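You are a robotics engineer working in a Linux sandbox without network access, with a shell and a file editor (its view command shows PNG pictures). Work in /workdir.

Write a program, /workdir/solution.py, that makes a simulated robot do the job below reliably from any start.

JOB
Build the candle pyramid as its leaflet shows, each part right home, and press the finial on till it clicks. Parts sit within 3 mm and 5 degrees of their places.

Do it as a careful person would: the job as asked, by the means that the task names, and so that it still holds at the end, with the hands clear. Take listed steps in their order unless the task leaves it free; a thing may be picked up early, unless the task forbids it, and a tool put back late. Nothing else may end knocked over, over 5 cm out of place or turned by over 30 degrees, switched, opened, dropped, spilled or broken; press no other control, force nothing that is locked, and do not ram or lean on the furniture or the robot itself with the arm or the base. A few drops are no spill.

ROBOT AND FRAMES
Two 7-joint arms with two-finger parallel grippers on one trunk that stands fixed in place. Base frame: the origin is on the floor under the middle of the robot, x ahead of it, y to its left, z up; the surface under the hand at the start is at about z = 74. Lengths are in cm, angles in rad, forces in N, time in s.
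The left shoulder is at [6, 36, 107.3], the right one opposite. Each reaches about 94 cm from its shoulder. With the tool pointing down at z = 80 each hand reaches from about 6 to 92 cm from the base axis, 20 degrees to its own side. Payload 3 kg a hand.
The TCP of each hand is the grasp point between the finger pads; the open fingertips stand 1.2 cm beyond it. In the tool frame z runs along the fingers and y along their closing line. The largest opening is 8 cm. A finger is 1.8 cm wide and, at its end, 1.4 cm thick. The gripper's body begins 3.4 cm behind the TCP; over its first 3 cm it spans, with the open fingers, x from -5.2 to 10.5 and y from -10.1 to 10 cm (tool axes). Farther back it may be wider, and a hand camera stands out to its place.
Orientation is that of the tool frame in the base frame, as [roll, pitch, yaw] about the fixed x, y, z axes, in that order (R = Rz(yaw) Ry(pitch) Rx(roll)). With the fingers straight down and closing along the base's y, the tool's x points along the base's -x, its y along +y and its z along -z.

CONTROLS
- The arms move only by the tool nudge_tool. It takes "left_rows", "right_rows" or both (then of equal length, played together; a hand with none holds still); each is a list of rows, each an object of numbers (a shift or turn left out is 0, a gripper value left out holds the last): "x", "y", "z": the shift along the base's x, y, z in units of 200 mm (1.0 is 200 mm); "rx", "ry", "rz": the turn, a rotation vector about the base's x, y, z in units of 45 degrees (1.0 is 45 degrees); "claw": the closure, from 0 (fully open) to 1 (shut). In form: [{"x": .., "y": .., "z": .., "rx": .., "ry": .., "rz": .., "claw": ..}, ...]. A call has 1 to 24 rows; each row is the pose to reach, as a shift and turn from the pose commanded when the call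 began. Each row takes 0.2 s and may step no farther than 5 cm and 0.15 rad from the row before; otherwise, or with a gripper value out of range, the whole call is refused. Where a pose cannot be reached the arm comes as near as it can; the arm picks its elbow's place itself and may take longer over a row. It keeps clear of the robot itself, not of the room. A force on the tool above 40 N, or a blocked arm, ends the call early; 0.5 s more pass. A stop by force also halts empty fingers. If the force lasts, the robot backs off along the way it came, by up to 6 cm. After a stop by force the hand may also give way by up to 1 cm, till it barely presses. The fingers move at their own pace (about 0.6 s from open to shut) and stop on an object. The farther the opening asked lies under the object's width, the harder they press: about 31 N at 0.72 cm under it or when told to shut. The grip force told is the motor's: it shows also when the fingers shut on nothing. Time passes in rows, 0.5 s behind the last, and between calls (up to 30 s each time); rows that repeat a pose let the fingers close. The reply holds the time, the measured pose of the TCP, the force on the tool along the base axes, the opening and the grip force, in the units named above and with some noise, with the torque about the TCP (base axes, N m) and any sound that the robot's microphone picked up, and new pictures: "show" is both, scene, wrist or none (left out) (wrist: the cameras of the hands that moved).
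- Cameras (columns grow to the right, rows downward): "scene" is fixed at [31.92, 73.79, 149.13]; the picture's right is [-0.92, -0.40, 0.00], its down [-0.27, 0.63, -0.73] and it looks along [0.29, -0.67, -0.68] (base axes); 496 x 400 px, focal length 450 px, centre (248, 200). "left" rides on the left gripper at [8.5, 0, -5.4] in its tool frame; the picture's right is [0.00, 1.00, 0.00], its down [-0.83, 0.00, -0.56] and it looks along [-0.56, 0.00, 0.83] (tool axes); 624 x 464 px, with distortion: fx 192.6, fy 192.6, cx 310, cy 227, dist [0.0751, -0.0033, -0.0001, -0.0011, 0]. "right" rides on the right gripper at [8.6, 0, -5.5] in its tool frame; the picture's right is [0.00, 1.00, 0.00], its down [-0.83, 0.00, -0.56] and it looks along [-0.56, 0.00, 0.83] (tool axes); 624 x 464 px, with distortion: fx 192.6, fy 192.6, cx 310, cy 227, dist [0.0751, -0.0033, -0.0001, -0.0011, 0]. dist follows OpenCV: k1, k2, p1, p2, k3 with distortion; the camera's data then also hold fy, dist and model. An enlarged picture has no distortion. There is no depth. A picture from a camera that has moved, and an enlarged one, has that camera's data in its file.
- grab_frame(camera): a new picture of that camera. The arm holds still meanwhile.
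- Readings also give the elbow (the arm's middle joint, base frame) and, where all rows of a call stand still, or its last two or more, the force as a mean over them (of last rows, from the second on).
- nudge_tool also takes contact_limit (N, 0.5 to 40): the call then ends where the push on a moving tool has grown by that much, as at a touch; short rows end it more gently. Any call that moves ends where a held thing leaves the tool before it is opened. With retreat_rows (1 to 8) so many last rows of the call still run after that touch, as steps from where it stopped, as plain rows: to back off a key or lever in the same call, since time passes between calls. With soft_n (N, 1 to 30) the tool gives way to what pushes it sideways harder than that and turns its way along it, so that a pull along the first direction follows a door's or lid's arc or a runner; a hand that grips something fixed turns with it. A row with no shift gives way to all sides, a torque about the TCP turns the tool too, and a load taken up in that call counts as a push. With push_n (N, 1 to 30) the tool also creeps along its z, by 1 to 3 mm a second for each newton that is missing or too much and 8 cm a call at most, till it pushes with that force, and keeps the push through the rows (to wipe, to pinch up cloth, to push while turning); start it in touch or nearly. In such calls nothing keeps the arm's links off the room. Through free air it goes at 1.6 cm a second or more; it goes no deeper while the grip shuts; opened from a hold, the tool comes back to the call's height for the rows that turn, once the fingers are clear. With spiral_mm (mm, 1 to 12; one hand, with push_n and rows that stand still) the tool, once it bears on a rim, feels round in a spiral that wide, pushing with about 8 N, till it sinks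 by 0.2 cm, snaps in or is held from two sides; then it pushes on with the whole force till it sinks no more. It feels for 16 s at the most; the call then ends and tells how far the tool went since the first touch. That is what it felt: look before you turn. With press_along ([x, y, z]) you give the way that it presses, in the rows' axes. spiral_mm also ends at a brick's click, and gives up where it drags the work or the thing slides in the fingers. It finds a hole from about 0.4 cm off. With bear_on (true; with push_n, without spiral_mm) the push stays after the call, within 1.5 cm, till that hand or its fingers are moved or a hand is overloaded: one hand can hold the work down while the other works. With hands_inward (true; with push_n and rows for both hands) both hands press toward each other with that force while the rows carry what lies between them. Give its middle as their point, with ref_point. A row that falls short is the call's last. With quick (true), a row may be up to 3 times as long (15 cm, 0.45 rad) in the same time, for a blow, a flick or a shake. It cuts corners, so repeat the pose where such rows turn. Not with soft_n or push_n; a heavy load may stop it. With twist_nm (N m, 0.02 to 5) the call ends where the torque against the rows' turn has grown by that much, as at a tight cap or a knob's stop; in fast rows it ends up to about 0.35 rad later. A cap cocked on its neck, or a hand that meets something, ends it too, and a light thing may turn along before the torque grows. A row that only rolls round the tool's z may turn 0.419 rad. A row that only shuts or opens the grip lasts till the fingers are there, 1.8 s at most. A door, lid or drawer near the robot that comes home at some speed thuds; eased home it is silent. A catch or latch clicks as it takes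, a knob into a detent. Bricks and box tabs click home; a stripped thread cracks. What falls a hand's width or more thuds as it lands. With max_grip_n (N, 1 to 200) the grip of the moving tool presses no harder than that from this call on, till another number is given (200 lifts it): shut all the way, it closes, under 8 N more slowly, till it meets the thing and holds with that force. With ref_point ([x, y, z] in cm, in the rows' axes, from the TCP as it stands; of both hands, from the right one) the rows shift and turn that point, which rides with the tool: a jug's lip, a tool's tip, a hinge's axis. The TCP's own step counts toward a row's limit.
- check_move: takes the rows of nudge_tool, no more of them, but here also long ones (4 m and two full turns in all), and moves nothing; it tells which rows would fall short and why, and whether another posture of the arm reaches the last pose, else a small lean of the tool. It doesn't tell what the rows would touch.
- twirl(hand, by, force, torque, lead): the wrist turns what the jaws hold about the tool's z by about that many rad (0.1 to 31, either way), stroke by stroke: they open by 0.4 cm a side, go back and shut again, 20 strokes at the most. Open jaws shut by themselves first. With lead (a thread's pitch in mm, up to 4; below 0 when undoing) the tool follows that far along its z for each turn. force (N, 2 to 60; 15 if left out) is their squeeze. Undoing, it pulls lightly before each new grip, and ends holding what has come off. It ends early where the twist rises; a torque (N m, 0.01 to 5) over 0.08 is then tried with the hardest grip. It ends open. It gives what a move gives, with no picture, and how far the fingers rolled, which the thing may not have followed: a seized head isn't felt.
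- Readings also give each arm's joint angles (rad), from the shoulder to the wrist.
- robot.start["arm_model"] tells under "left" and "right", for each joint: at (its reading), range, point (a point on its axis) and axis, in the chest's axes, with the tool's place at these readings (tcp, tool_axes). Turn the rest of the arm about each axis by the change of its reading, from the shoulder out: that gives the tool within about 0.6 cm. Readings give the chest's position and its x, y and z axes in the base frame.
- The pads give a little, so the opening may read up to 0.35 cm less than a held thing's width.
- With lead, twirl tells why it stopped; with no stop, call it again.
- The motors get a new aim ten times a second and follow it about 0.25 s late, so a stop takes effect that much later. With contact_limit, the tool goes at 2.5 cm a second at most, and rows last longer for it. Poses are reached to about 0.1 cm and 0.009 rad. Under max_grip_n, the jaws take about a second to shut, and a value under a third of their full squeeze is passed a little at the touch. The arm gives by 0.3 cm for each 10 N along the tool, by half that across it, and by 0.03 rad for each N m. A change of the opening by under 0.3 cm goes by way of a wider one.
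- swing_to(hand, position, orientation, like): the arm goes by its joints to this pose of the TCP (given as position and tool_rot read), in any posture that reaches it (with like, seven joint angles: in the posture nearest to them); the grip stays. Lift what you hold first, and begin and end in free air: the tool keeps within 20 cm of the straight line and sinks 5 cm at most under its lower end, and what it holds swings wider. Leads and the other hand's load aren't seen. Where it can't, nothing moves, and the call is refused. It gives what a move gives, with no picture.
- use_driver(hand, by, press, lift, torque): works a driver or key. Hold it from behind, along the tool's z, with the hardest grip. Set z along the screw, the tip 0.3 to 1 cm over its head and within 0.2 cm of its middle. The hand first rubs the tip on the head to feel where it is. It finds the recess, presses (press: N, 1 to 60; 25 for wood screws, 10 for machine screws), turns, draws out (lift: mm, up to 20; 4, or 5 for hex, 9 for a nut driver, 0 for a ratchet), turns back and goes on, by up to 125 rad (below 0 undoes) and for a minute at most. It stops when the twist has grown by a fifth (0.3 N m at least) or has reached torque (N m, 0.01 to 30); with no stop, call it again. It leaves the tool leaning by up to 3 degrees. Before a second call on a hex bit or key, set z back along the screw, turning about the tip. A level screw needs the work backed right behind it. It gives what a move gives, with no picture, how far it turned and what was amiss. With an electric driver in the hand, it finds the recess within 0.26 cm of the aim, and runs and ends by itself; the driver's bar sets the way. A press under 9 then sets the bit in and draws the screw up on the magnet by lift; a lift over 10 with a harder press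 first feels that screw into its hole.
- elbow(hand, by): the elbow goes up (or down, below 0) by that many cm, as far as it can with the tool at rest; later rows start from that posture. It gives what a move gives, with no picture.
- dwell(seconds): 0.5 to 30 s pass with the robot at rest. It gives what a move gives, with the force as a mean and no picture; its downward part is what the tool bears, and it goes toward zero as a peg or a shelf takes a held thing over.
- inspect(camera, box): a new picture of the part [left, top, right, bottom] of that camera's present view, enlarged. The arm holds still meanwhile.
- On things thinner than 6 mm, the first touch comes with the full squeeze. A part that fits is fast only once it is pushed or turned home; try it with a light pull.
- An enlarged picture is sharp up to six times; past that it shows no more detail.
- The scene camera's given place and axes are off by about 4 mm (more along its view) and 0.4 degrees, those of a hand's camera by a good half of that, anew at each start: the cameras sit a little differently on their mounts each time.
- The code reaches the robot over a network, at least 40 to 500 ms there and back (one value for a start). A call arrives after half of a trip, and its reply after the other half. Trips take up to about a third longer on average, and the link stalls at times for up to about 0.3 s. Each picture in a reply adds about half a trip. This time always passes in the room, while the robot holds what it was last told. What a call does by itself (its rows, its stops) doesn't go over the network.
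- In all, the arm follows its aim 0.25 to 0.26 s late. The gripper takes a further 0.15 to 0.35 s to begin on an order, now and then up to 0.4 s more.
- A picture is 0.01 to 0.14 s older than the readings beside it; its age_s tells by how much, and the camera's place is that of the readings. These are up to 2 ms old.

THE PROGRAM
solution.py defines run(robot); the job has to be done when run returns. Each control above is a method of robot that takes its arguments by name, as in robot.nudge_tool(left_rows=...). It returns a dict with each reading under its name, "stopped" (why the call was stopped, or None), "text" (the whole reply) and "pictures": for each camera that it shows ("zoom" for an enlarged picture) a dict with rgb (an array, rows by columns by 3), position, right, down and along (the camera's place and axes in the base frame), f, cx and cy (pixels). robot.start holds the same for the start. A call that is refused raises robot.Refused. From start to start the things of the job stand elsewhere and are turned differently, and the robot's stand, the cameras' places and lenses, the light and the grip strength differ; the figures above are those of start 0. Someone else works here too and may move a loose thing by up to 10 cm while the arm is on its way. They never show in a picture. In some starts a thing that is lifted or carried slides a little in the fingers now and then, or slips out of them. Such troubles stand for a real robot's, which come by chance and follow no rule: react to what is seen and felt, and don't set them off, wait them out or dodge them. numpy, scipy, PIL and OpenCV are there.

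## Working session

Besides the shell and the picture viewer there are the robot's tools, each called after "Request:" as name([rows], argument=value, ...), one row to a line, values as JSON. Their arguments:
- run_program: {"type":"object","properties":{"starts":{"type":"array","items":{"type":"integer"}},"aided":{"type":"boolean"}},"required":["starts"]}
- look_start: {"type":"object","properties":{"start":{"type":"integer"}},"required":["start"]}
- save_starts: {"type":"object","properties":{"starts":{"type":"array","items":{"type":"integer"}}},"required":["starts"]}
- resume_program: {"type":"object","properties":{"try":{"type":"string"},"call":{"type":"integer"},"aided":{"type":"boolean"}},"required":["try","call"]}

Start 0 reads:
t: 0.0
left_position: [51.58, 20.25, 104.42]
left_tool_rot: [-3.141, 0.0, -3.141]
left_force: [0.5, -0.5, 0.1]
left_torque: [-0.03, 0.0, -0.04]
left_width: 8.0
left_gripper_force: 0.0
left_joint angles: [0.239, -0.162, 0.091, 2.328, 0.017, 0.976, 0.319]
left_elbow: [8.68, 34.81, 139.87]
right_position: [59.98, -30.97, 106.27]
right_tool_rot: [-3.142, 0.0, -3.141]
right_force: [-0.3, 0.2, 0.7]
right_torque: [0.0, -0.01, 0.02]
right_width: 8.0
right_gripper_force: 0.0
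right_joint angles: [0.07, -0.007, 0.023, 2.1, 0.0, 1.049, 0.091]
right_elbow: [13.77, -35.25, 139.02]
chest position: [-0.02, -0.01, 107.31]
chest axes: [[1.0, 0.0004, 0.0], [-0.0004, 1.0, 0.0], [0.0, 0.0, 1.0]]
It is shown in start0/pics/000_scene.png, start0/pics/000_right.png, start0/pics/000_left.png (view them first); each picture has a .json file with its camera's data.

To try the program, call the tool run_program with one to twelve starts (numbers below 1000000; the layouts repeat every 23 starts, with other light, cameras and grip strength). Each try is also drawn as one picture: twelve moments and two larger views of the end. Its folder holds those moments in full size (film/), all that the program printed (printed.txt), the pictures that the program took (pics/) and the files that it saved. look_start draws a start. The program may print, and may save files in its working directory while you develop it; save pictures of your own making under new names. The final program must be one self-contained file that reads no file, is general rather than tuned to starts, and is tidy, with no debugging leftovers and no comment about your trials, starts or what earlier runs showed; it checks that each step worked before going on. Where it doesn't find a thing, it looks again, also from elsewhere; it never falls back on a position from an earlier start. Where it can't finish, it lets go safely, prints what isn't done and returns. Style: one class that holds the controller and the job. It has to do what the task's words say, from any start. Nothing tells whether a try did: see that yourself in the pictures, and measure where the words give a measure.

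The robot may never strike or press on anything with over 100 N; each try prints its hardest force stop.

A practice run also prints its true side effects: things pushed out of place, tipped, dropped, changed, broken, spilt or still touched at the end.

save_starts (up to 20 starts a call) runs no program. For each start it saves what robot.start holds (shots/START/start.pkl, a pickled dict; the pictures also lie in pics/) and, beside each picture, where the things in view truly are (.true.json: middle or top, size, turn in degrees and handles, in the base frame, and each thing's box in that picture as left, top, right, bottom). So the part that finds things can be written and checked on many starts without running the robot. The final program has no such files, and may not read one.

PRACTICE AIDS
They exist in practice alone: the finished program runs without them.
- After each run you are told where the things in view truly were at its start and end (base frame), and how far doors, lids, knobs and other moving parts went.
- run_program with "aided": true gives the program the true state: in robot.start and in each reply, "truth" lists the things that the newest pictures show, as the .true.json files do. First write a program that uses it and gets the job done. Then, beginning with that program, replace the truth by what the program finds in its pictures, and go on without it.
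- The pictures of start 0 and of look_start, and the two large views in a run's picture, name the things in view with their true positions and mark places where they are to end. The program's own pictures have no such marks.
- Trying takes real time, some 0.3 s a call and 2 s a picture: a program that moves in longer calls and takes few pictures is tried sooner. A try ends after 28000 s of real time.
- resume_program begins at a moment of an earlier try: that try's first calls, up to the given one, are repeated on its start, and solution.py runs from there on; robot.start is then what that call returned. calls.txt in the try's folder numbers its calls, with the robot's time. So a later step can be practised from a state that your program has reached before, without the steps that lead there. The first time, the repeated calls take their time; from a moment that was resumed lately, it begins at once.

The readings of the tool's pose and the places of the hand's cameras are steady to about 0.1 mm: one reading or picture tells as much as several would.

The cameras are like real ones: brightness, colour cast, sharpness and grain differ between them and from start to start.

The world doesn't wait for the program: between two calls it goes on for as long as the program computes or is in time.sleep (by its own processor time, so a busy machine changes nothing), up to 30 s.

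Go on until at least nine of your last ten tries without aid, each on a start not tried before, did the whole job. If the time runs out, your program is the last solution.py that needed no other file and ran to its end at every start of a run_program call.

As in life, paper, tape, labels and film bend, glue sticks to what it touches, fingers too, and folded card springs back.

```bash
cd /workdir; ls -laR . | head -50; for f in start0/pics/*.json; do echo $f; cat $f; echo; done; nproc; free -g; python3 -c "import cv2, scipy, numpy; print(cv2.__version__, scipy.__version__, numpy.__version__)"; pip list 2>/dev/null
```

```text
.:
total 16
drwxr-xr-x  4 agent agent 4096 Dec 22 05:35 .
drwxr-xr-x 22 root  root  4096 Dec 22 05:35 ..
drwxr-xr-x  2 agent agent 4096 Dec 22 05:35 pics
drwxr-xr-x  3 agent agent 4096 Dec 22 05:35 start0

./pics:
total 8
drwxr-xr-x 2 agent agent 4096 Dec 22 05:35 .
drwxr-xr-x 4 agent agent 4096 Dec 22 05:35 ..

./start0:
total 12
drwxr-xr-x 3 agent agent 4096 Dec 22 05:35 .
drwxr-xr-x 4 agent agent 4096 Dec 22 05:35 ..
drwxr-xr-x 2 agent agent 4096 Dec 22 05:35 pics

./start0/pics:
total 1020
drwxr-xr-x 2 agent agent   4096 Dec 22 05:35 .
drwxr-xr-x 3 agent agent   4096 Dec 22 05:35 ..
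-rw-r--r-- 1 agent agent    265 Jan  1  1970 000_left.json
-rw-r--r-- 1 agent agent 360414 Jan  1  1970 000_left.png
-rw-r--r-- 1 agent agent    273 Jan  1  1970 000_right.json
-rw-r--r-- 1 agent agent 361915 Jan  1  1970 000_right.png
-rw-r--r-- 1 agent agent    197 Jan  1  1970 000_scene.json
-rw-r--r-- 1 agent agent 295710 Jan  1  1970 000_scene.png
start0/pics/000_left.json
{"position": [43.04, 20.31, 109.79], "right": [-0.0006, 1.0, 0.0008], "down": [0.8285, 0.0, 0.56], "along": [0.56, 0.001, -0.8285], "f": 192.6, "cx": 310.0, "cy": 227.0, "fy": 192.6, "dist": [0.0751, -0.0033, -0.0001, -0.0011, 0], "model": "radial", "age_s": 0.028}
start0/pics/000_right.json
{"position": [51.41, -31.0, 111.74], "right": [-0.0019, 1.0, 0.0004], "down": [0.8281, 0.0013, 0.5606], "along": [0.5606, 0.0014, -0.8281], "f": 192.6, "cx": 310.0, "cy": 227.0, "fy": 192.6, "dist": [0.0751, -0.0033, -0.0001, -0.0011, 0], "model": "radial", "age_s": 0.047}
start0/pics/000_scene.json
{"position": [31.92, 73.79, 149.13], "right": [-0.9166, -0.3997, 0.0], "down": [-0.2737, 0.6276, -0.7289], "along": [0.2914, -0.6681, -0.6846], "f": 449.7, "cx": 248.0, "cy": 200.0, "age_s": 0.044}
2
               total        used        free      shared  buff/cache   available
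Mem:               3           0           3           0           0           3
Swap:              0           0           0
4.12.0 1.16.1 2.3.5
```

View /workdir/start0/pics/000_scene.png

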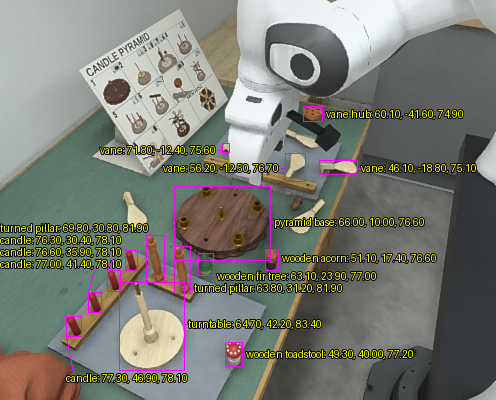

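View /workdir/start0/pics/000_right.png

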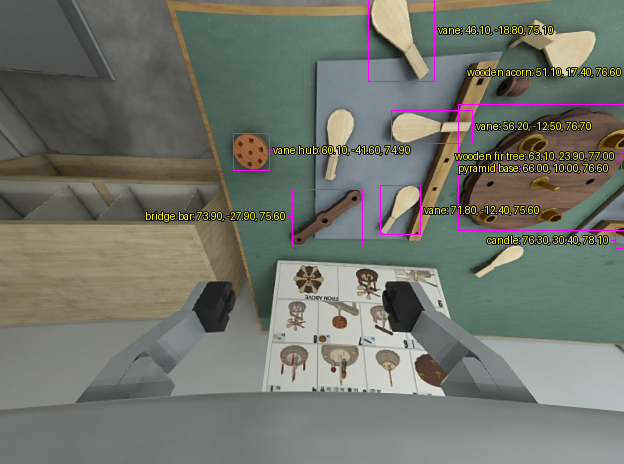

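View /workdir/start0/pics/000_left.png

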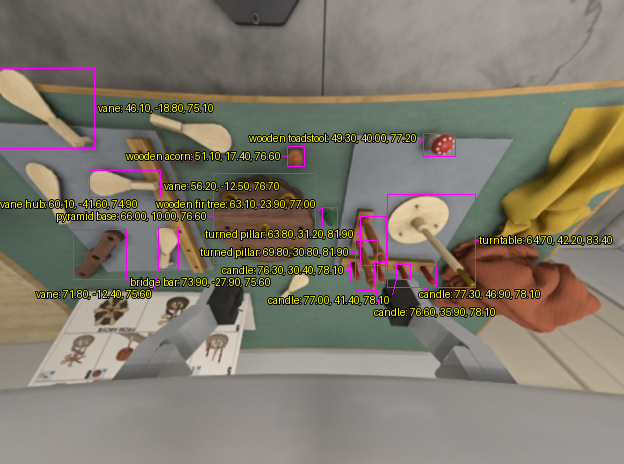

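Request:
save_starts(starts=[0,1,2,3,4,5,6,7,8,9,10,11,12,13,14,15,16,17,18,19])

```text
shots/0: start.pkl, pics/000_scene.true.json, pics/000_right.true.json, pics/000_left.true.json
shots/1: start.pkl, pics/000_scene.true.json, pics/000_right.true.json, pics/000_left.true.json
shots/2: start.pkl, pics/000_scene.true.json, pics/000_right.true.json, pics/000_left.true.json
shots/3: start.pkl, pics/000_scene.true.json, pics/000_right.true.json, pics/000_left.true.json
shots/4: start.pkl, pics/000_scene.true.json, pics/000_right.true.json, pics/000_left.true.json
shots/5: start.pkl, pics/000_scene.true.json, pics/000_right.true.json, pics/000_left.true.json
shots/6: start.pkl, pics/000_scene.true.json, pics/000_right.true.json, pics/000_left.true.json
shots/7: start.pkl, pics/000_scene.true.json, pics/000_right.true.json, pics/000_left.true.json
shots/8: start.pkl, pics/000_scene.true.json, pics/000_right.true.json, pics/000_left.true.json
shots/9: start.pkl, pics/000_scene.true.json, pics/000_right.true.json, pics/000_left.true.json
shots/10: start.pkl, pics/000_scene.true.json, pics/000_right.true.json, pics/000_left.true.json
shots/11: start.pkl, pics/000_scene.true.json, pics/000_right.true.json, pics/000_left.true.json
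shots/12: start.pkl, pics/000_scene.true.json, pics/000_right.true.json, pics/000_left.true.json
shots/13: start.pkl, pics/000_scene.true.json, pics/000_right.true.json, pics/000_left.true.json
shots/14: start.pkl, pics/000_scene.true.json, pics/000_right.true.json, pics/000_left.true.json
shots/15: start.pkl, pics/000_scene.true.json, pics/000_right.true.json, pics/000_left.true.json
shots/16: start.pkl, pics/000_scene.true.json, pics/000_right.true.json, pics/000_left.true.json
shots/17: start.pkl, pics/000_scene.true.json, pics/000_right.true.json, pics/000_left.true.json
shots/18: start.pkl, pics/000_scene.true.json, pics/000_right.true.json, pics/000_left.true.json
shots/19: start.pkl, pics/000_scene.true.json, pics/000_right.true.json, pics/000_left.true.json
```

```bash
cd /workdir; ls -R shots | head -40; cat shots/0/pics/*.true.json 2>/dev/null | head -300
```

```text
shots:
0
1
10
11
12
13
14
15
16
17
18
19
2
3
4
5
6
7
8
9

shots/0:
pics
start.pkl

shots/0/pics:
000_left.json
000_left.png
000_left.true.json
000_right.json
000_right.png
000_right.true.json
000_scene.json
000_scene.png
000_scene.true.json

shots/1:
pics
start.pkl
{"time_s": 0.0, "things": [{"name": "pyramid base", "centre": [66.0, 10.0, 76.6], "size": [21.4, 21.4, 5.2], "yaw": -90.0, "tilt": 0, "foot_top_z": [74.0, 79.2], "box": [213, 173, 315, 263]}, {"name": "turntable", "centre": [64.7, 42.2, 83.4], "size": [11.6, 11.6, 17.0], "yaw": -71.0, "tilt": 0, "foot_top_z": [74.9, 91.9], "box": [387, 194, 475, 287]}, {"name": "wooden fir tree", "centre": [63.1, 23.9, 77.0], "size": [3.0, 3.0, 6.0], "yaw": -2.0, "tilt": 0, "foot_top_z": [74.0, 80.0], "box": [322, 207, 337, 227]}, {"name": "wooden toadstool", "centre": [49.3, 40.0, 77.2], "size": [2.9, 2.9, 4.6], "yaw": 90.0, "tilt": 0, "foot_top_z": [74.9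, 79.4], "box": [423, 133, 455, 156]}, {"name": "wooden acorn", "centre": [51.1, 17.4, 76.6], "size": [2.8, 2.8, 5.2], "yaw": 68.0, "tilt": 0, "foot_top_z": [74.0, 79.2], "box": [287, 146, 304, 166]}, {"name": "candle", "centre": [77.3, 46.9, 78.1], "size": [1.4, 1.4, 6.5], "yaw": -93.0, "tilt": 0, "foot_top_z": [74.9, 81.4], "box": [419, 265, 436, 287]}, {"name": "candle", "centre": [77.0, 41.4, 78.1], "size": [1.4, 1.4, 6.5], "yaw": -93.0, "tilt": 0, "foot_top_z": [74.9, 81.4], "box": [396, 264, 410, 279]}, {"name": "candle", "centre": [76.6, 35.9, 78.1], "size": [1.4, 1.4, 6.5], "yaw": -93.0, "tilt": 0, "foot_top_z": [74.9, 81.4], "box": [374, 262, 385, 283]}, {"name": "candle", "centre": [76.3, 30.4, 78.1], "size": [1.4, 1.4, 6.5], "yaw": -93.0, "tilt": 0, "foot_top_z": [74.9, 81.4], "box": [350, 261, 361, 281]}, {"name": "turned pillar", "centre": [63.8, 31.2, 81.9], "size": [1.8, 1.8, 13.7], "yaw": -93.0, "tilt": 0, "foot_top_z": [75.0, 88.7], "box": [360, 216, 386, 265]}, {"name": "turned pillar", "centre": [69.8, 30.8, 81.9], "size": [1.8, 1.8, 13.7], "yaw": -93.0, "tilt": 0, "foot_top_z": [75.0, 88.7], "box": [355, 240, 377, 290]}, {"name": "bridge bar", "centre": [73.9, -27.9, 75.6], "size": [18.7, 3.5, 1.4], "yaw": 132.0, "tilt": 0, "foot_top_z": [74.9, 76.3], "box": [73, 229, 126, 279]}, {"name": "vane hub", "centre": [60.1, -41.6, 74.9], "size": [5.8, 5.8, 1.8], "yaw": 46.0, "tilt": 0, "foot_top_z": [74.0, 75.8], "box": [-37, 180, -5, 213]}, {"name": "vane", "centre": [46.1, -18.8, 75.1], "size": [11.0, 3.9, 3.1], "yaw": -138.0, "tilt": 23, "foot_top_z": [71.5, 78.6], "box": [-6, 68, 94, 148]}, {"name": "vane", "centre": [56.2, -12.5, 76.7], "size": [11.0, 3.9, 3.1], "yaw": -90.0, "tilt": 3, "foot_top_z": [74.8, 78.6], "box": [89, 170, 160, 197]}, {"name": "vane",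 "centre": [71.8, -12.4, 75.6], "size": [11.0, 3.9, 3.1], "yaw": 156.0, "tilt": 38, "foot_top_z": [72.5, 78.8], "box": [158, 227, 178, 269]}]}{"time_s": 0.0, "things": [{"name": "pyramid base", "centre": [66.0, 10.0, 76.6], "size": [21.4, 21.4, 5.2], "yaw": -90.0, "tilt": 0, "foot_top_z": [74.0, 79.2], "box": [458, 104, 639, 230]}, {"name": "turntable", "centre": [64.7, 42.2, 83.4], "size": [11.6, 11.6, 17.0], "yaw": -71.0, "tilt": 0, "foot_top_z": [74.9, 91.9]}, {"name": "wooden fir tree", "centre": [63.1, 23.9, 77.0], "size": [3.0, 3.0, 6.0], "yaw": -2.0, "tilt": 0, "foot_top_z": [74.0, 80.0], "box": [621, 152, 655, 173]}, {"name": "wooden toadstool", "centre": [49.3, 40.0, 77.2], "size": [2.9, 2.9, 4.6], "yaw": 90.0, "tilt": 0, "foot_top_z": [74.9, 79.4]}, {"name": "wooden acorn", "centre": [51.1, 17.4, 76.6], "size": [2.8, 2.8, 5.2], "yaw": 68.0, "tilt": 0, "foot_top_z": [74.0, 79.2], "box": [654, 65, 662, 79]}, {"name": "candle", "centre": [77.3, 46.9, 78.1], "size": [1.4, 1.4, 6.5], "yaw": -93.0, "tilt": 0, "foot_top_z": [74.9, 81.4]}, {"name": "candle", "centre": [77.0, 41.4, 78.1], "size": [1.4, 1.4, 6.5], "yaw": -93.0, "tilt": 0, "foot_top_z": [74.9, 81.4]}, {"name": "candle", "centre": [76.6, 35.9, 78.1], "size": [1.4, 1.4, 6.5], "yaw": -93.0, "tilt": 0, "foot_top_z": [74.9, 81.4]}, {"name": "candle", "centre": [76.3, 30.4, 78.1], "size": [1.4, 1.4, 6.5], "yaw": -93.0, "tilt": 0, "foot_top_z": [74.9, 81.4], "box": [615, 227, 653, 248]}, {"name": "turned pillar", "centre": [63.8, 31.2, 81.9], "size": [1.8, 1.8, 13.7], "yaw": -93.0, "tilt": 0, "foot_top_z": [75.0, 88.7]}, {"name": "turned pillar", "centre": [69.8, 30.8, 81.9], "size": [1.8, 1.8, 13.7], "yaw": -93.0, "tilt": 0, "foot_top_z": [75.0, 88.7]}, {"name": "bridge bar", "centre": [73.9, -27.9, 75.6], "size":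 [18.7, 3.5, 1.4], "yaw": 132.0, "tilt": 0, "foot_top_z": [74.9, 76.3], "box": [292, 189, 362, 245]}, {"name": "vane hub", "centre": [60.1, -41.6, 74.9], "size": [5.8, 5.8, 1.8], "yaw": 46.0, "tilt": 0, "foot_top_z": [74.0, 75.8], "box": [233, 133, 269, 170]}, {"name": "vane", "centre": [46.1, -18.8, 75.1], "size": [11.0, 3.9, 3.1], "yaw": -138.0, "tilt": 23, "foot_top_z": [71.5, 78.6], "box": [368, -16, 434, 81]}, {"name": "vane", "centre": [56.2, -12.5, 76.7], "size": [11.0, 3.9, 3.1], "yaw": -90.0, "tilt": 3, "foot_top_z": [74.8, 78.6], "box": [391, 110, 472, 143]}, {"name": "vane", "centre": [71.8, -12.4, 75.6], "size": [11.0, 3.9, 3.1], "yaw": 156.0, "tilt": 38, "foot_top_z": [72.5, 78.8], "box": [380, 185, 420, 234]}]}{"time_s": 0.0, "things": [{"name": "pyramid base", "centre": [66.0, 10.0, 76.6], "size": [21.4, 21.4, 5.2], "yaw": -90.0, "tilt": 0, "foot_top_z": [74.0, 79.2], "box": [174, 186, 270, 260]}, {"name": "turntable", "centre": [64.7, 42.2, 83.4], "size": [11.6, 11.6, 17.0], "yaw": -71.0, "tilt": 0, "foot_top_z": [74.9, 91.9], "box": [119, 282, 184, 370]}, {"name": "wooden fir tree", "centre": [63.1, 23.9, 77.0], "size": [3.0, 3.0, 6.0], "yaw": -2.0, "tilt": 0, "foot_top_z": [74.0, 80.0], "box": [198, 253, 213, 275]}, {"name": "wooden toadstool", "centre": [49.3, 40.0, 77.2], "size": [2.9, 2.9, 4.6], "yaw": 90.0, "tilt": 0, "foot_top_z": [74.9, 79.4], "box": [225, 342, 242, 366]}, {"name": "wooden acorn", "centre": [51.1, 17.4, 76.6], "size": [2.8, 2.8, 5.2], "yaw": 68.0, "tilt": 0, "foot_top_z": [74.0, 79.2], "box": [265, 249, 278, 270]}, {"name": "candle", "centre": [77.3, 46.9, 78.1], "size": [1.4, 1.4, 6.5], "yaw": -93.0, "tilt": 0, "foot_top_z": [74.9, 81.4], "box": [66, 316, 81, 336]}, {"name": "candle", "centre": [77.0, 41.4, 78.1], "size": [1.4, 1.4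, 6.5], "yaw": -93.0, "tilt": 0, "foot_top_z": [74.9, 81.4], "box": [88, 292, 101, 312]}, {"name": "candle", "centre": [76.6, 35.9, 78.1], "size": [1.4, 1.4, 6.5], "yaw": -93.0, "tilt": 0, "foot_top_z": [74.9, 81.4], "box": [107, 270, 120, 291]}, {"name": "candle", "centre": [76.3, 30.4, 78.1], "size": [1.4, 1.4, 6.5], "yaw": -93.0, "tilt": 0, "foot_top_z": [74.9, 81.4], "box": [125, 250, 137, 270]}, {"name": "turned pillar", "centre": [63.8, 31.2, 81.9], "size": [1.8, 1.8, 13.7], "yaw": -93.0, "tilt": 0, "foot_top_z": [75.0, 88.7], "box": [174, 246, 190, 293]}, {"name": "turned pillar", "centre": [69.8, 30.8, 81.9], "size": [1.8, 1.8, 13.7], "yaw": -93.0, "tilt": 0, "foot_top_z": [75.0, 88.7], "box": [146, 235, 164, 282]}, {"name": "bridge bar", "centre": [73.9, -27.9, 75.6], "size": [18.7, 3.5, 1.4], "yaw": 132.0, "tilt": 0, "foot_top_z": [74.9, 76.3]}, {"name": "vane hub", "centre": [60.1, -41.6, 74.9], "size": [5.8, 5.8, 1.8], "yaw": 46.0, "tilt": 0, "foot_top_z": [74.0, 75.8], "box": [303, 106, 322, 121]}, {"name": "vane", "centre": [46.1, -18.8, 75.1], "size": [11.0, 3.9, 3.1], "yaw": -138.0, "tilt": 23, "foot_top_z": [71.5, 78.6], "box": [319, 160, 357, 174]}, {"name": "vane", "centre": [56.2, -12.5, 76.7], "size": [11.0, 3.9, 3.1], "yaw": -90.0, "tilt": 3, "foot_top_z": [74.8, 78.6], "box": [285, 153, 305, 181]}, {"name": "vane", "centre": [71.8, -12.4, 75.6], "size": [11.0, 3.9, 3.1], "yaw": 156.0, "tilt": 38, "foot_top_z": [72.5, 78.8], "box": [222, 143, 229, 152]}]}
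```

```bash
cd /workdir; cat > /tmp/a.py <<'E'
import pickle, json, numpy as np
s=pickle.load(open('shots/0/start.pkl','rb'))
for k,v in s.items():
    if k=='pictures':
        for c,p in v.items(): print(c,{a:(b.shape if a=='rgb' else b) for a,b in p.items()})
    else: print(k,':',v)
E
python3 /tmp/a.py
cat > /tmp/b.py <<'E'
import cv2, numpy as np
for g in range(4):
    ims=[cv2.imread(f'shots/{i}/pics/000_scene.png') for i in range(g*6,min(20,g*6+6))]
    while len(ims)<6: ims.append(np.zeros_like(ims[0]))
    cv2.imwrite(f'/tmp/m{g}.png',np.vstack([np.hstack(ims[:3]),np.hstack(ims[3:])]))
E
python3 /tmp/b.py
```

```text
stopped : None
text : t: 0.0
left_position: [51.58, 20.25, 104.42]
left_tool_rot: [-3.141, 0.0, -3.141]
left_force: [0.5, -0.5, 0.1]
left_torque: [-0.03, 0.0, -0.04]
left_width: 8.0
left_gripper_force: 0.0
left_joint angles: [0.239, -0.162, 0.091, 2.328, 0.017, 0.976, 0.319]
left_elbow: [8.68, 34.81, 139.87]
right_position: [59.98, -30.97, 106.27]
right_tool_rot: [-3.142, 0.0, -3.141]
right_force: [-0.3, 0.2, 0.7]
right_torque: [0.0, -0.01, 0.02]
right_width: 8.0
right_gripper_force: 0.0
right_joint angles: [0.07, -0.007, 0.023, 2.1, 0.0, 1.049, 0.091]
right_elbow: [13.77, -35.25, 139.02]
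chest position: [-0.02, -0.01, 107.31]
chest axes: [[1.0, 0.0004, 0.0], [-0.0004, 1.0, 0.0], [0.0, 0.0, 1.0]]
t : 0.0
left_position : [51.58, 20.25, 104.42]
left_tool_rot : [-3.141, 0.0, -3.141]
left_force : [0.5, -0.5, 0.1]
left_torque : [-0.03, 0.0, -0.04]
left_width : 8.0
left_gripper_force : 0.0
left_joint angles : [0.239, -0.162, 0.091, 2.328, 0.017, 0.976, 0.319]
left_elbow : [8.68, 34.81, 139.87]
right_position : [59.98, -30.97, 106.27]
right_tool_rot : [-3.142, 0.0, -3.141]
right_force : [-0.3, 0.2, 0.7]
right_torque : [0.0, -0.01, 0.02]
right_width : 8.0
right_gripper_force : 0.0
right_joint angles : [0.07, -0.007, 0.023, 2.1, 0.0, 1.049, 0.091]
right_elbow : [13.77, -35.25, 139.02]
chest position : [-0.02, -0.01, 107.31]
chest axes : [[1.0, 0.0004, 0.0], [-0.0004, 1.0, 0.0], [0.0, 0.0, 1.0]]
scene {'position': array([ 31.92,  73.79, 149.13]), 'right': array([-0.9166, -0.3997,  0.    ]), 'down': array([-0.2737,  0.6276, -0.7289]), 'along': array([ 0.2914, -0.6681, -0.6846]), 'f': 449.7, 'cx': 248.0, 'cy': 200.0, 'age_s': 0.044, 'rgb': (400, 496, 3)}
right {'position': array([ 51.41, -31.  , 111.74]), 'right': array([-1.9e-03,  1.0e+00,  4.0e-04]), 'down': array([0.8281, 0.0013, 0.5606]), 'along': array([ 0.5606,  0.0014, -0.8281]), 'f': 192.6, 'cx': 310.0, 'cy': 227.0, 'fy': 192.6, 'dist': array([ 0.0751, -0.0033, -0.0001, -0.0011,  0.    ]), 'model': 'radial', 'age_s': 0.047, 'rgb': (464, 624, 3)}
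left {'position': array([ 43.04,  20.31, 109.79]), 'right': array([-6.e-04,  1.e+00,  8.e-04]), 'down': array([0.8285, 0.    , 0.56  ]), 'along': array([ 0.56  ,  0.001 , -0.8285]), 'f': 192.6, 'cx': 310.0, 'cy': 227.0, 'fy': 192.6, 'dist': array([ 0.0751, -0.0033, -0.0001, -0.0011,  0.    ]), 'model': 'radial', 'age_s': 0.028, 'rgb': (464, 624, 3)}
arm_model : {'left': {'at': [0.23946, -0.16319, 0.09146, 2.32862, 0.01798, 0.97616, 0.3187], 'range': [[-2.86234, 2.86234], [-1.72788, 1.72788], [-2.86234, 2.86234], [0.10472, 3.03687], [-2.86234, 2.86234], [-0.57596, 3.12414], [-3.64774, 2.07694]], 'point': [[6.0, 36.0, 0.0], [6.0, 36.0, 0.0], [1.02, 37.22, 31.18], [8.71, 34.56, 32.51], [43.24, 22.98, 17.81], [43.24, 22.98, 17.81], [51.58, 20.21, 7.1]], 'axis': [[0.0, 0.0, -1.0], [0.2372, 0.9715, 0.0], [0.1577, -0.0385, -0.9867], [0.3238, 0.946, 0.0148], [-0.786, 0.2602, 0.5608], [0.3142, 0.9494, -0.0001], [0.0008, -0.0001, 1.0]], 'slides': [False, False, False, False, False, False, False], 'tcp': [51.58, 20.21, -2.9], 'tool_axes': [[-1.0, 0.001, 0.0008], [0.001, 1.0, 0.0001], [-0.0008, 0.0001, -1.0]]}, 'right': {'at': [0.06929, -0.00716, 0.02269, 2.09981, 0.00017, 1.04912, 0.09146], 'range': [[-2.86234, 2.86234], [-1.72788, 1.72788], [-2.86234, 2.86234], [0.10472, 3.03687], [-2.86234, 2.86234], [-0.57596, 3.12414], [-3.64774, 2.07694]], 'point': [[6.0, -36.0, 0.0], [6.0, -36.0, 0.0], [5.77, -36.02, 31.6], [13.99, -35.26, 31.66], [51.23, -31.82, 19.67], [51.23, -31.82, 19.67], [59.99, -31.02, 8.97]], 'axis': [[0.0, 0.0, 1.0], [-0.0692, 0.9976, 0.0], [-0.0072, -0.0005, 1.0], [-0.0919, 0.9958, -0.0002], [0.8633, 0.0796, -0.4984], [-0.0918, 0.9958, 0.0], [-0.0001, 0.0, -1.0]], 'slides': [False, False, False, False, False, False, False], 'tcp': [59.99, -31.02, -1.03], 'tool_axes':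 [[-1.0, -0.0005, 0.0001], [-0.0005, 1.0, 0.0], [-0.0001, 0.0, -1.0]]}}
```

View /tmp/m0.png

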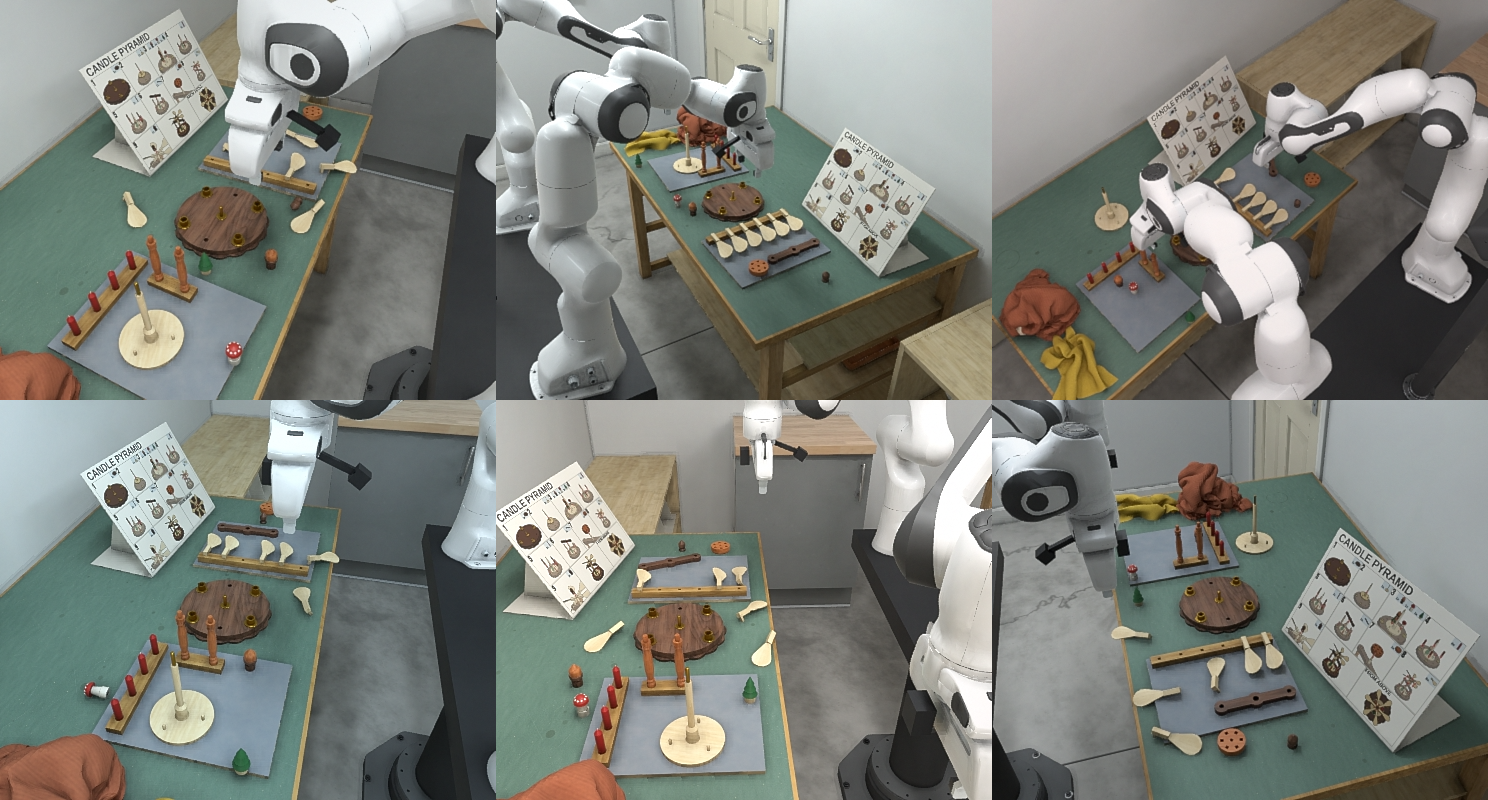

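View /tmp/m1.png

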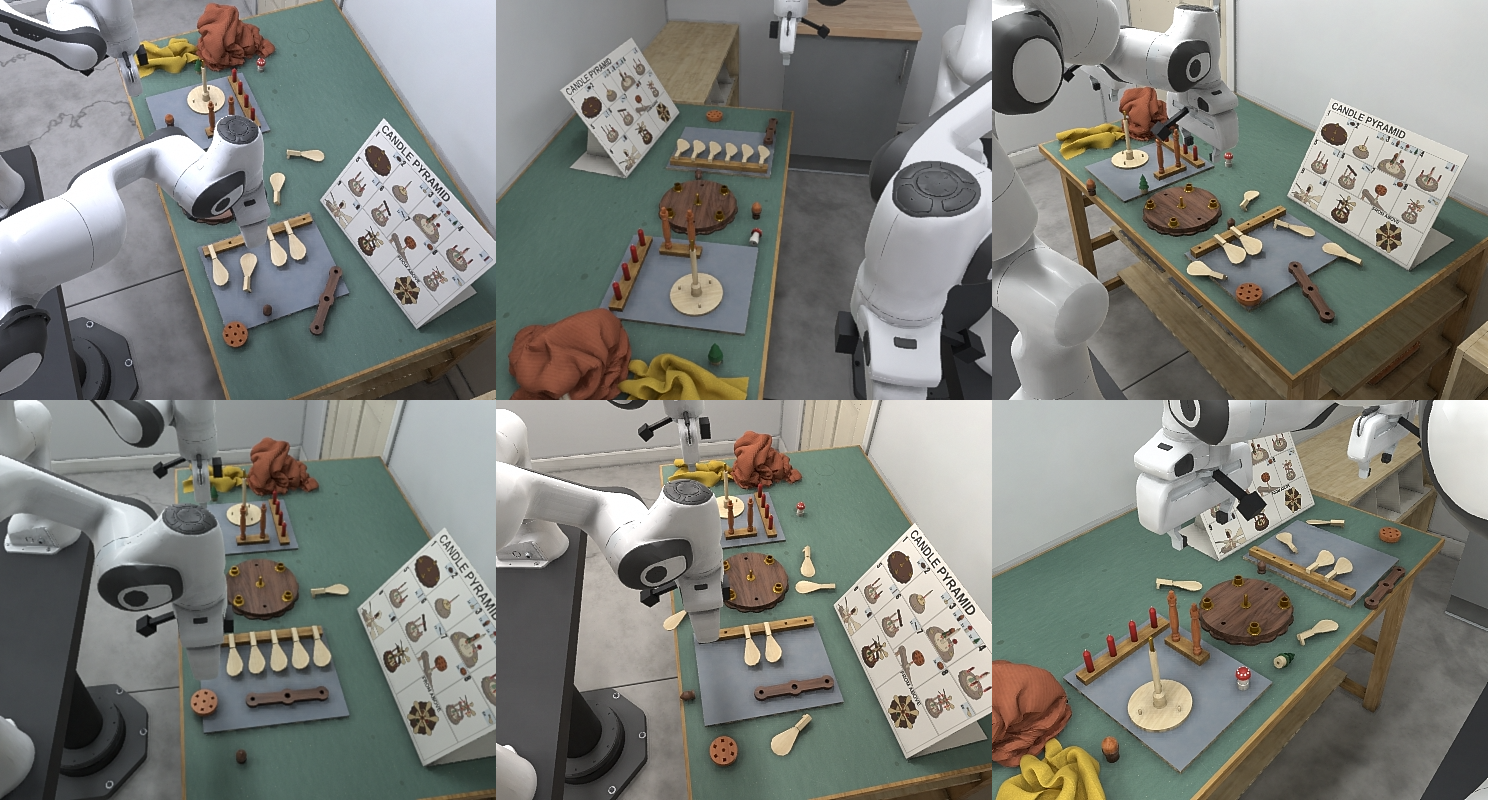

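View /tmp/m2.png

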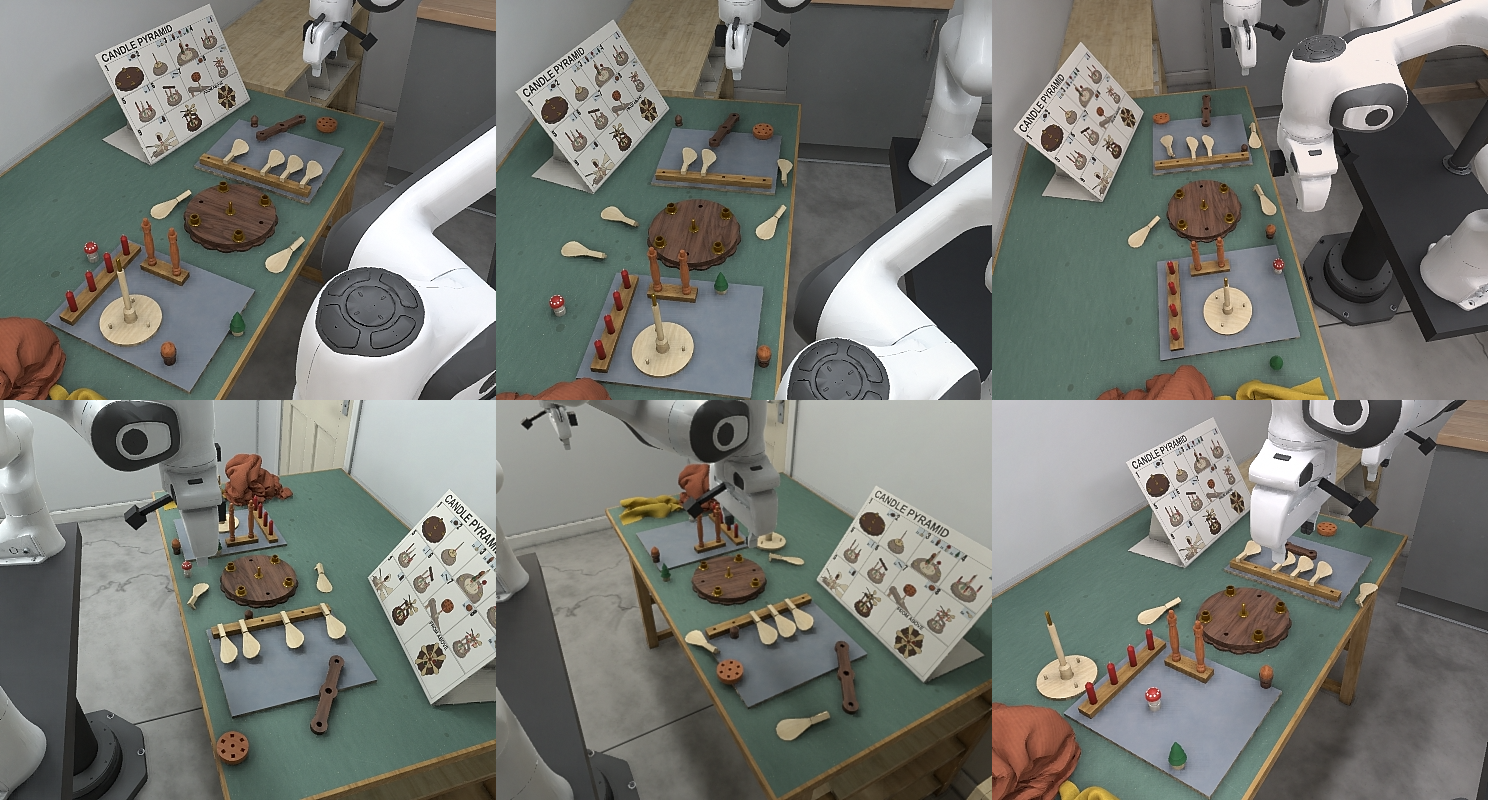

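Request:
save_starts(starts=[20,21,22,23,24,25,46])

```text
shots/20: start.pkl, pics/000_scene.true.json, pics/000_right.true.json, pics/000_left.true.json
shots/21: start.pkl, pics/000_scene.true.json, pics/000_right.true.json, pics/000_left.true.json
shots/22: start.pkl, pics/000_scene.true.json, pics/000_right.true.json, pics/000_left.true.json
shots/23: start.pkl, pics/000_scene.true.json, pics/000_right.true.json, pics/000_left.true.json
shots/24: start.pkl, pics/000_scene.true.json, pics/000_right.true.json, pics/000_left.true.json
shots/25: start.pkl, pics/000_scene.true.json, pics/000_right.true.json, pics/000_left.true.json
shots/46: start.pkl, pics/000_scene.true.json, pics/000_right.true.json, pics/000_left.true.json
```

```bash
cd /workdir; cat > /tmp/c.py <<'E'
import json,glob,pickle
for i in list(range(26))+[46]:
    th={}
    for c in ['scene','left','right']:
        for t in json.load(open(f'shots/{i}/pics/000_{c}.true.json'))['things']:
            th[(t['name'],tuple(t['centre']))]=t
    s=pickle.load(open(f'shots/{i}/start.pkl','rb'))
    print('==',i,s['left_position'],s['right_position'],s['chest position'])
    out=[]
    for (n,c),t in th.items():
        if n in('candle','turned pillar') and any(o.startswith(n[:6]) for o in out): continue
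        out.append(f"{n.split()[-1] if n not in('candle','turned pillar') else n[:6]} {c[0]:.0f},{c[1]:.0f},{c[2]} y{t['yaw']:.0f}"+(f" t{t['tilt']}" if t['tilt'] else ''))
    print(' | '.join(out))
E
python3 /tmp/c.py | cut -c1-700 | head -34
```

```text
== 0 [51.58, 20.25, 104.42] [59.98, -30.97, 106.27] [-0.02, -0.01, 107.31]
base 66,10,76.6 y-90 | turntable 65,42,83.4 y-71 | tree 63,24,77.0 y-2 | toadstool 49,40,77.2 y90 | acorn 51,17,76.6 y68 | candle 77,47,78.1 y-93 | turned 64,31,81.9 y-93 | bar 74,-28,75.6 y132 | hub 60,-42,74.9 y46 | vane 46,-19,75.1 y-138 t23 | vane 56,-12,76.7 y-90 t3 | vane 72,-12,75.6 y156 t38
== 1 [50.4, 26.89, 107.79] [59.54, -15.0, 104.33] [0.0, -0.02, 107.29]
base 67,10,76.6 y-91 | turntable 63,39,83.4 y-95 | tree 47,50,77.0 y-73 | toadstool 50,17,76.3 y-28 | acorn 52,10,76.6 y67 | candle 79,47,78.1 y-92 | turned 66,31,81.9 y-92 | bar 71,-24,75.6 y3 | hub 57,-26,75.8 y-174 | vane 52,-12,76.7 y-87 t3 | vane 57,-12,76.7 y-87 t3 | vane 62,-12,76.7 y-87 t3
== 2 [59.94, 25.69, 99.06] [58.38, -19.56, 98.45] [0.0, 0.02, 107.3]
base 65,9,76.6 y-169 | turntable 93,26,82.5 y150 | tree 45,32,77.0 y121 | toadstool 64,38,77.2 y115 | acorn 70,40,77.5 y-37 | candle 76,46,78.1 y-90 | turned 64,30,81.9 y-90 | bar 73,-33,75.3 y143 t6 | hub 55,-36,74.9 y50 | vane 51,-12,76.7 y-90 t3 | vane 56,-12,76.7 y-90 t3 | vane 61,-12,76.7 y-90 t3
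== 3 [50.16, 17.99, 108.59] [50.56, -28.43, 107.12] [0.02, -0.0, 107.3]
base 66,6,76.6 y-83 | turntable 66,38,83.4 y-90 | tree 53,45,77.9 y31 | toadstool 84,36,75.3 y114 t82 | acorn 56,23,77.5 y116 | candle 76,41,78.1 y-90 | turned 64,24,81.9 y-90 | bar 70,-30,75.6 y0 | hub 66,-46,74.9 y-124 | vane 48,-2,74.7 y-73 t38 | vane 56,-18,76.7 y-90 t3 | vane 61,-18,76.7 y-90 t3
== 4 [33.98, 67.27, 98.47] [50.18, -13.14, 103.6] [0.01, -0.01, 107.29]
base 70,9,76.6 y-86 | turntable 66,43,83.4 y-14 | tree 55,33,77.9 y13 | toadstool 87,34,76.3 y77 | acorn 90,26,76.6 y58 | candle 81,46,78.1 y-90 | turned 68,30,81.9 y-90 | bar 76,-25,75.6 y21 | hub 61,-35,74.9 y-141 | vane 56,-17,75.6 y-92 t38 | vane 61,-12,76.7 y-90 t3 | vane 51,16,74.7 y69 t38
== 5 [49.99, 23.82, 102.34] [47.77, -24.08, 108.5] [0.01, -0.0, 107.29]
base 75,-0,76.6 y93 | turntable 93,26,82.5 y-61 | tree 54,7,77.0 y-39 | toadstool 54,17,77.2 y-51 | acorn 76,30,77.5 y85 | candle 81,36,78.1 y-90 | turned 68,20,81.9 y-90 | bar 74,-35,75.6 y0 | hub 67,-44,74.9 y167 | vane 54,-27,75.2 y169 t42 | vane 51,-5,74.5 y145 t39 | vane 56,-40,75.0 y-35 t9
== 6 [48.81, 36.06, 103.3] [61.1, -11.32, 105.47] [0.0, -0.0, 107.32]
base 63,16,76.6 y-178 | turntable 70,48,83.4 y-90 | tree 72,61,77.0 y-120 | toadstool 91,55,76.3 y97 | acorn 57,42,77.5 y132 | candle 81,51,78.1 y-90 | turned 68,34,81.9 y-90 | bar 79,-25,75.6 y48 | hub 55,-25,75.7 y111 t17 | vane 56,-8,76.7 y-90 t3 | vane 63,-12,75.6 y66 t38 | vane 91,18,74.7 y-22 t38
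== 7 [39.36, 61.48, 103.23] [55.92, -30.24, 106.74] [0.0, 0.01, 107.29]
base 76,2,76.6 y-87 | turntable 70,32,83.4 y-157 | tree 63,46,77.0 y55 | toadstool 59,12,75.3 y15 t84 | acorn 60,3,76.6 y79 | candle 86,36,78.1 y-90 | turned 74,20,81.9 y-90 | bar 60,-41,75.6 y-91 t5 | hub 81,-49,74.9 y-42 | vane 61,-22,76.7 y-90 t3 | vane 66,-22,76.7 y-90 t3 | vane 71,-22,76.7 y-90 t3
== 8 [49.26, 25.31, 105.96] [49.37, -17.39, 107.02] [-0.0, -0.0, 107.32]
base 58,6,76.6 y-88 | turntable 61,39,83.4 y66 | tree 55,21,77.9 y8 | toadstool 84,18,76.3 y-75 | acorn 43,30,76.6 y14 | candle 76,41,78.1 y-90 | turned 64,24,81.9 y-90 | bar 62,-39,75.3 y72 t4 | hub 50,-32,75.8 y-78 | vane 48,-19,75.3 y105 t48 | vane 56,-18,76.7 y-90 t3 | vane 61,-18,76.7 y-90 t3
== 9 [52.33, 15.93, 100.03] [50.36, -28.81, 98.58] [-0.0, 0.01, 107.32]
base 66,5,76.6 y-90 | turntable 66,38,83.4 y-90 | tree 56,49,77.0 y9 | toadstool 51,8,76.3 y-74 | acorn 52,-4,76.6 y88 | candle 76,41,78.1 y-90 | turned 64,24,81.9 y-90 | bar 67,-29,75.6 y179 | hub 49,-29,75.8 y75 | vane 85,2,74.7 y6 t37 | vane 56,-18,76.7 y-90 t3 | vane 61,-18,76.7 y-90 t3
== 10 [53.32, 23.92, 107.61] [51.2, -16.64, 98.31] [0.0, -0.0, 107.29]
base 66,10,76.6 y-90 | turntable 64,44,83.4 y-2 | tree 49,45,77.9 y-42 | toadstool 88,37,76.3 y75 | acorn 58,33,77.5 y-150 | candle 76,46,78.1 y-90 | turned 64,30,81.9 y-90 | bar 70,-25,75.6 y0 | hub 51,-36,74.9 y88 | vane 66,-35,74.7 y-148 t37 | vane 45,2,74.5 y-149 t26 | vane 61,-12,76.7 y-90 t3
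== 11 [57.19, 17.79, 108.79] [50.96, -26.22, 106.05] [0.01, 0.0, 107.28]
base 66,-3,76.6 y-89 | turntable 60,28,83.4 y-74 | tree 50,3,75.0 y173 t107 | toadstool 52,14,77.2 y-169 | acorn 59,40,76.6 y-73 | candle 76,31,78.1 y-90 | turned 64,14,81.9 y-90 | bar 45,-32,74.7 y92 | hub 55,-54,74.9 y121 | vane 49,-8,74.7 y-104 t38 | vane 56,-28,76.7 y-90 t3 | vane 61,-28,76.7 y-90 t3
== 12 [30.27, 70.28, 102.4] [63.45, -15.68, 102.96] [-0.01, 0.01, 107.29]
base 73,13,76.6 y-180 | turntable 76,48,83.4 y-90 | tree 57,40,77.0 y-118 | toadstool 93,38,76.3 y-156 | acorn 64,51,77.5 y97 | candle 86,51,78.1 y-90 | turned 74,34,81.9 y-90 | bar 77,-26,75.5 y-110 t5 | hub 67,-33,74.9 y-38 | vane 62,-7,76.7 y-90 t3 | vane 67,-7,76.7 y-90 t3 | vane 72,-7,76.7 y-90 t3
== 13 [39.4, 61.45, 101.39] [57.71, -27.57, 106.09] [-0.01, -0.01, 107.31]
base 66,-4,76.6 y-91 | turntable 66,28,83.4 y-90 | tree 57,12,77.9 y-46 | toadstool 88,21,76.3 y-23 | acorn 46,27,76.6 y-78 | candle 76,31,78.1 y-90 | turned 64,14,81.9 y-90 | bar 64,-45,75.6 y-103 t6 | hub 53,-45,75.8 y-61 | vane 46,-29,74.9 y-88 t17 | vane 48,-9,74.7 y64 t38 | vane 84,-7,74.7 y-28 t38
== 14 [47.92, 25.53, 106.42] [51.17, -17.87, 107.4] [-0.02, -0.0, 107.3]
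base 66,5,76.6 y-90 | turntable 64,36,83.4 y154 | tree 55,50,77.0 y107 | toadstool 49,28,77.2 y139 | acorn 49,16,76.6 y-13 | candle 76,41,78.1 y-90 | turned 64,24,81.9 y-90 | bar 60,-40,75.4 y84 t4 | hub 77,-37,75.6 y-152 t15 | vane 48,4,74.7 y105 t38 | vane 46,-24,74.7 y84 t38 | vane 62,-19,76.7 y-91 t3
== 15 [55.03, 16.82, 98.77] [46.55, -24.18, 105.47] [-0.01, 0.0, 107.29]
base 66,0,76.6 y-90 | turntable 63,32,83.4 y-179 | tree 58,16,77.9 y44 | toadstool 48,9,76.3 y50 | acorn 46,21,76.6 y55 | candle 76,36,78.1 y-90 | turned 64,20,81.9 y-90 | bar 68,-40,75.6 y-127 t6 | hub 46,-46,74.9 y138 | vane 51,-22,76.7 y-90 t3 | vane 56,-22,76.7 y-90 t3 | vane 48,-1,74.7 y60 t38
== 16 [35.12, 66.22, 101.36] [55.42, -17.31, 105.47] [0.01, -0.0, 107.29]
base 64,6,76.6 y173 | turntable 86,20,82.9 y175 t5 | tree 48,16,77.0 y-71 | toadstool 68,44,77.2 y176 | acorn 49,25,77.5 y-74 | candle 76,41,78.1 y-90 | turned 64,24,81.9 y-90 | bar 71,-38,75.4 y-122 t5 | hub 49,-26,75.8 y-125 | vane 47,-14,75.2 y104 t42 | vane 56,-43,74.7 y170 t38 | vane 61,-18,76.7 y-90 t3
```

```bash
mkdir -p /workdir/dev; cd /workdir; cat > dev/base.py <<'E'
import numpy as np, cv2, pickle
from scipy.spatial.transform import Rotation as Rot
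def unit(v):
    v=np.asarray(v,float); return v/np.linalg.norm(v)
def down(yaw=0.,tilt=0.):
    return Rot.from_euler('z',yaw).as_matrix()@Rot.from_euler('y',-tilt).as_matrix()@np.diag([-1.,1,-1])
CAM=np.array([8.55,0,-5.45])
class Ctl:
    def __init__(s,robot):
        s.r=robot; s.last=robot.start; s.n=0
        s.cmd={h:s.pose(h) for h in('left','right')}
    def pose(s,h):
        return np.array(s.last[h+'_position']),Rot.from_euler('xyz',s.last[h+'_tool_rot']).as_matrix()
    def go(s,h,p=None,R=None,claw=None,step=4.0,hold=0,**kw):
        p0,R0=s.cmd[h]
        p=p0 if p is None else np.array(p,float); R=R0 if R is None else R
        rv=Rot.from_matrix(R@R0.T).as_rotvec()
        n=max(1,int(np.ceil(max(np.linalg.norm(p-p0)/step,np.linalg.norm(rv)/0.14))))
        k=0
        while k<n:
            m=min(24-hold,n-k); rows=[]
            for i in list(range(1,m+1))+[m]*hold:
                d=(p-p0)*i/n/20; r=rv*i/n/(np.pi/4)
                row=dict(x=d[0],y=d[1],z=d[2],rx=r[0],ry=r[1],rz=r[2])
                row={a:float(b) for a,b in row.items()}
                if claw is not None: row['claw']=claw
                rows.append(row)
            s.last=s.r.nudge_tool(**{h+'_rows':rows},**kw); k+=m
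            if s.last['stopped']:
                print('STOP',s.last['stopped']); s.cmd[h]=s.pose(h); return s.last
        s.cmd[h]=(p,R)
        return s.last
    def save(s,name,pic):
        pickle.dump(dict(pic=pic,truth=s.last.get('truth'),read={k:v for k,v in s.last.items() if k not in('pictures','truth')}),open(name+'.pkl','wb'))
        cv2.imwrite(name+'.png',pic['rgb'][:,:,::-1])
    def grab(s,h,name):
        s.last=s.r.grab_frame(camera=h); s.save(name,s.last['pictures'][h])
    def zoom(s,h,box,name):
        s.last=s.r.inspect(camera=h,box=[int(b) for b in box]); s.save(name,s.last['pictures']['zoom'])
E
cat dev/base.py > solution.py; cat >> solution.py <<'E'
def run(robot):
    c=Ctl(robot)
    c.go('right',[66,-18,104],down(0,0.75))
    print(c.last['text'])
    c.grab('right','a')
    c.zoom('right',[160,50,460,280],'z0')
    print(c.last['text'])
    print({k:v for k,v in c.last['pictures']['zoom'].items() if k!='rgb'},c.last['pictures']['zoom']['rgb'].shape)
    c.zoom('scene',[70,0,230,180],'z1')
    print({k:v for k,v in c.last['pictures']['zoom'].items() if k!='rgb'},c.last['pictures']['zoom']['rgb'].shape)
    print(c.last.get('truth'))
E
```

```text
(no output)
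```

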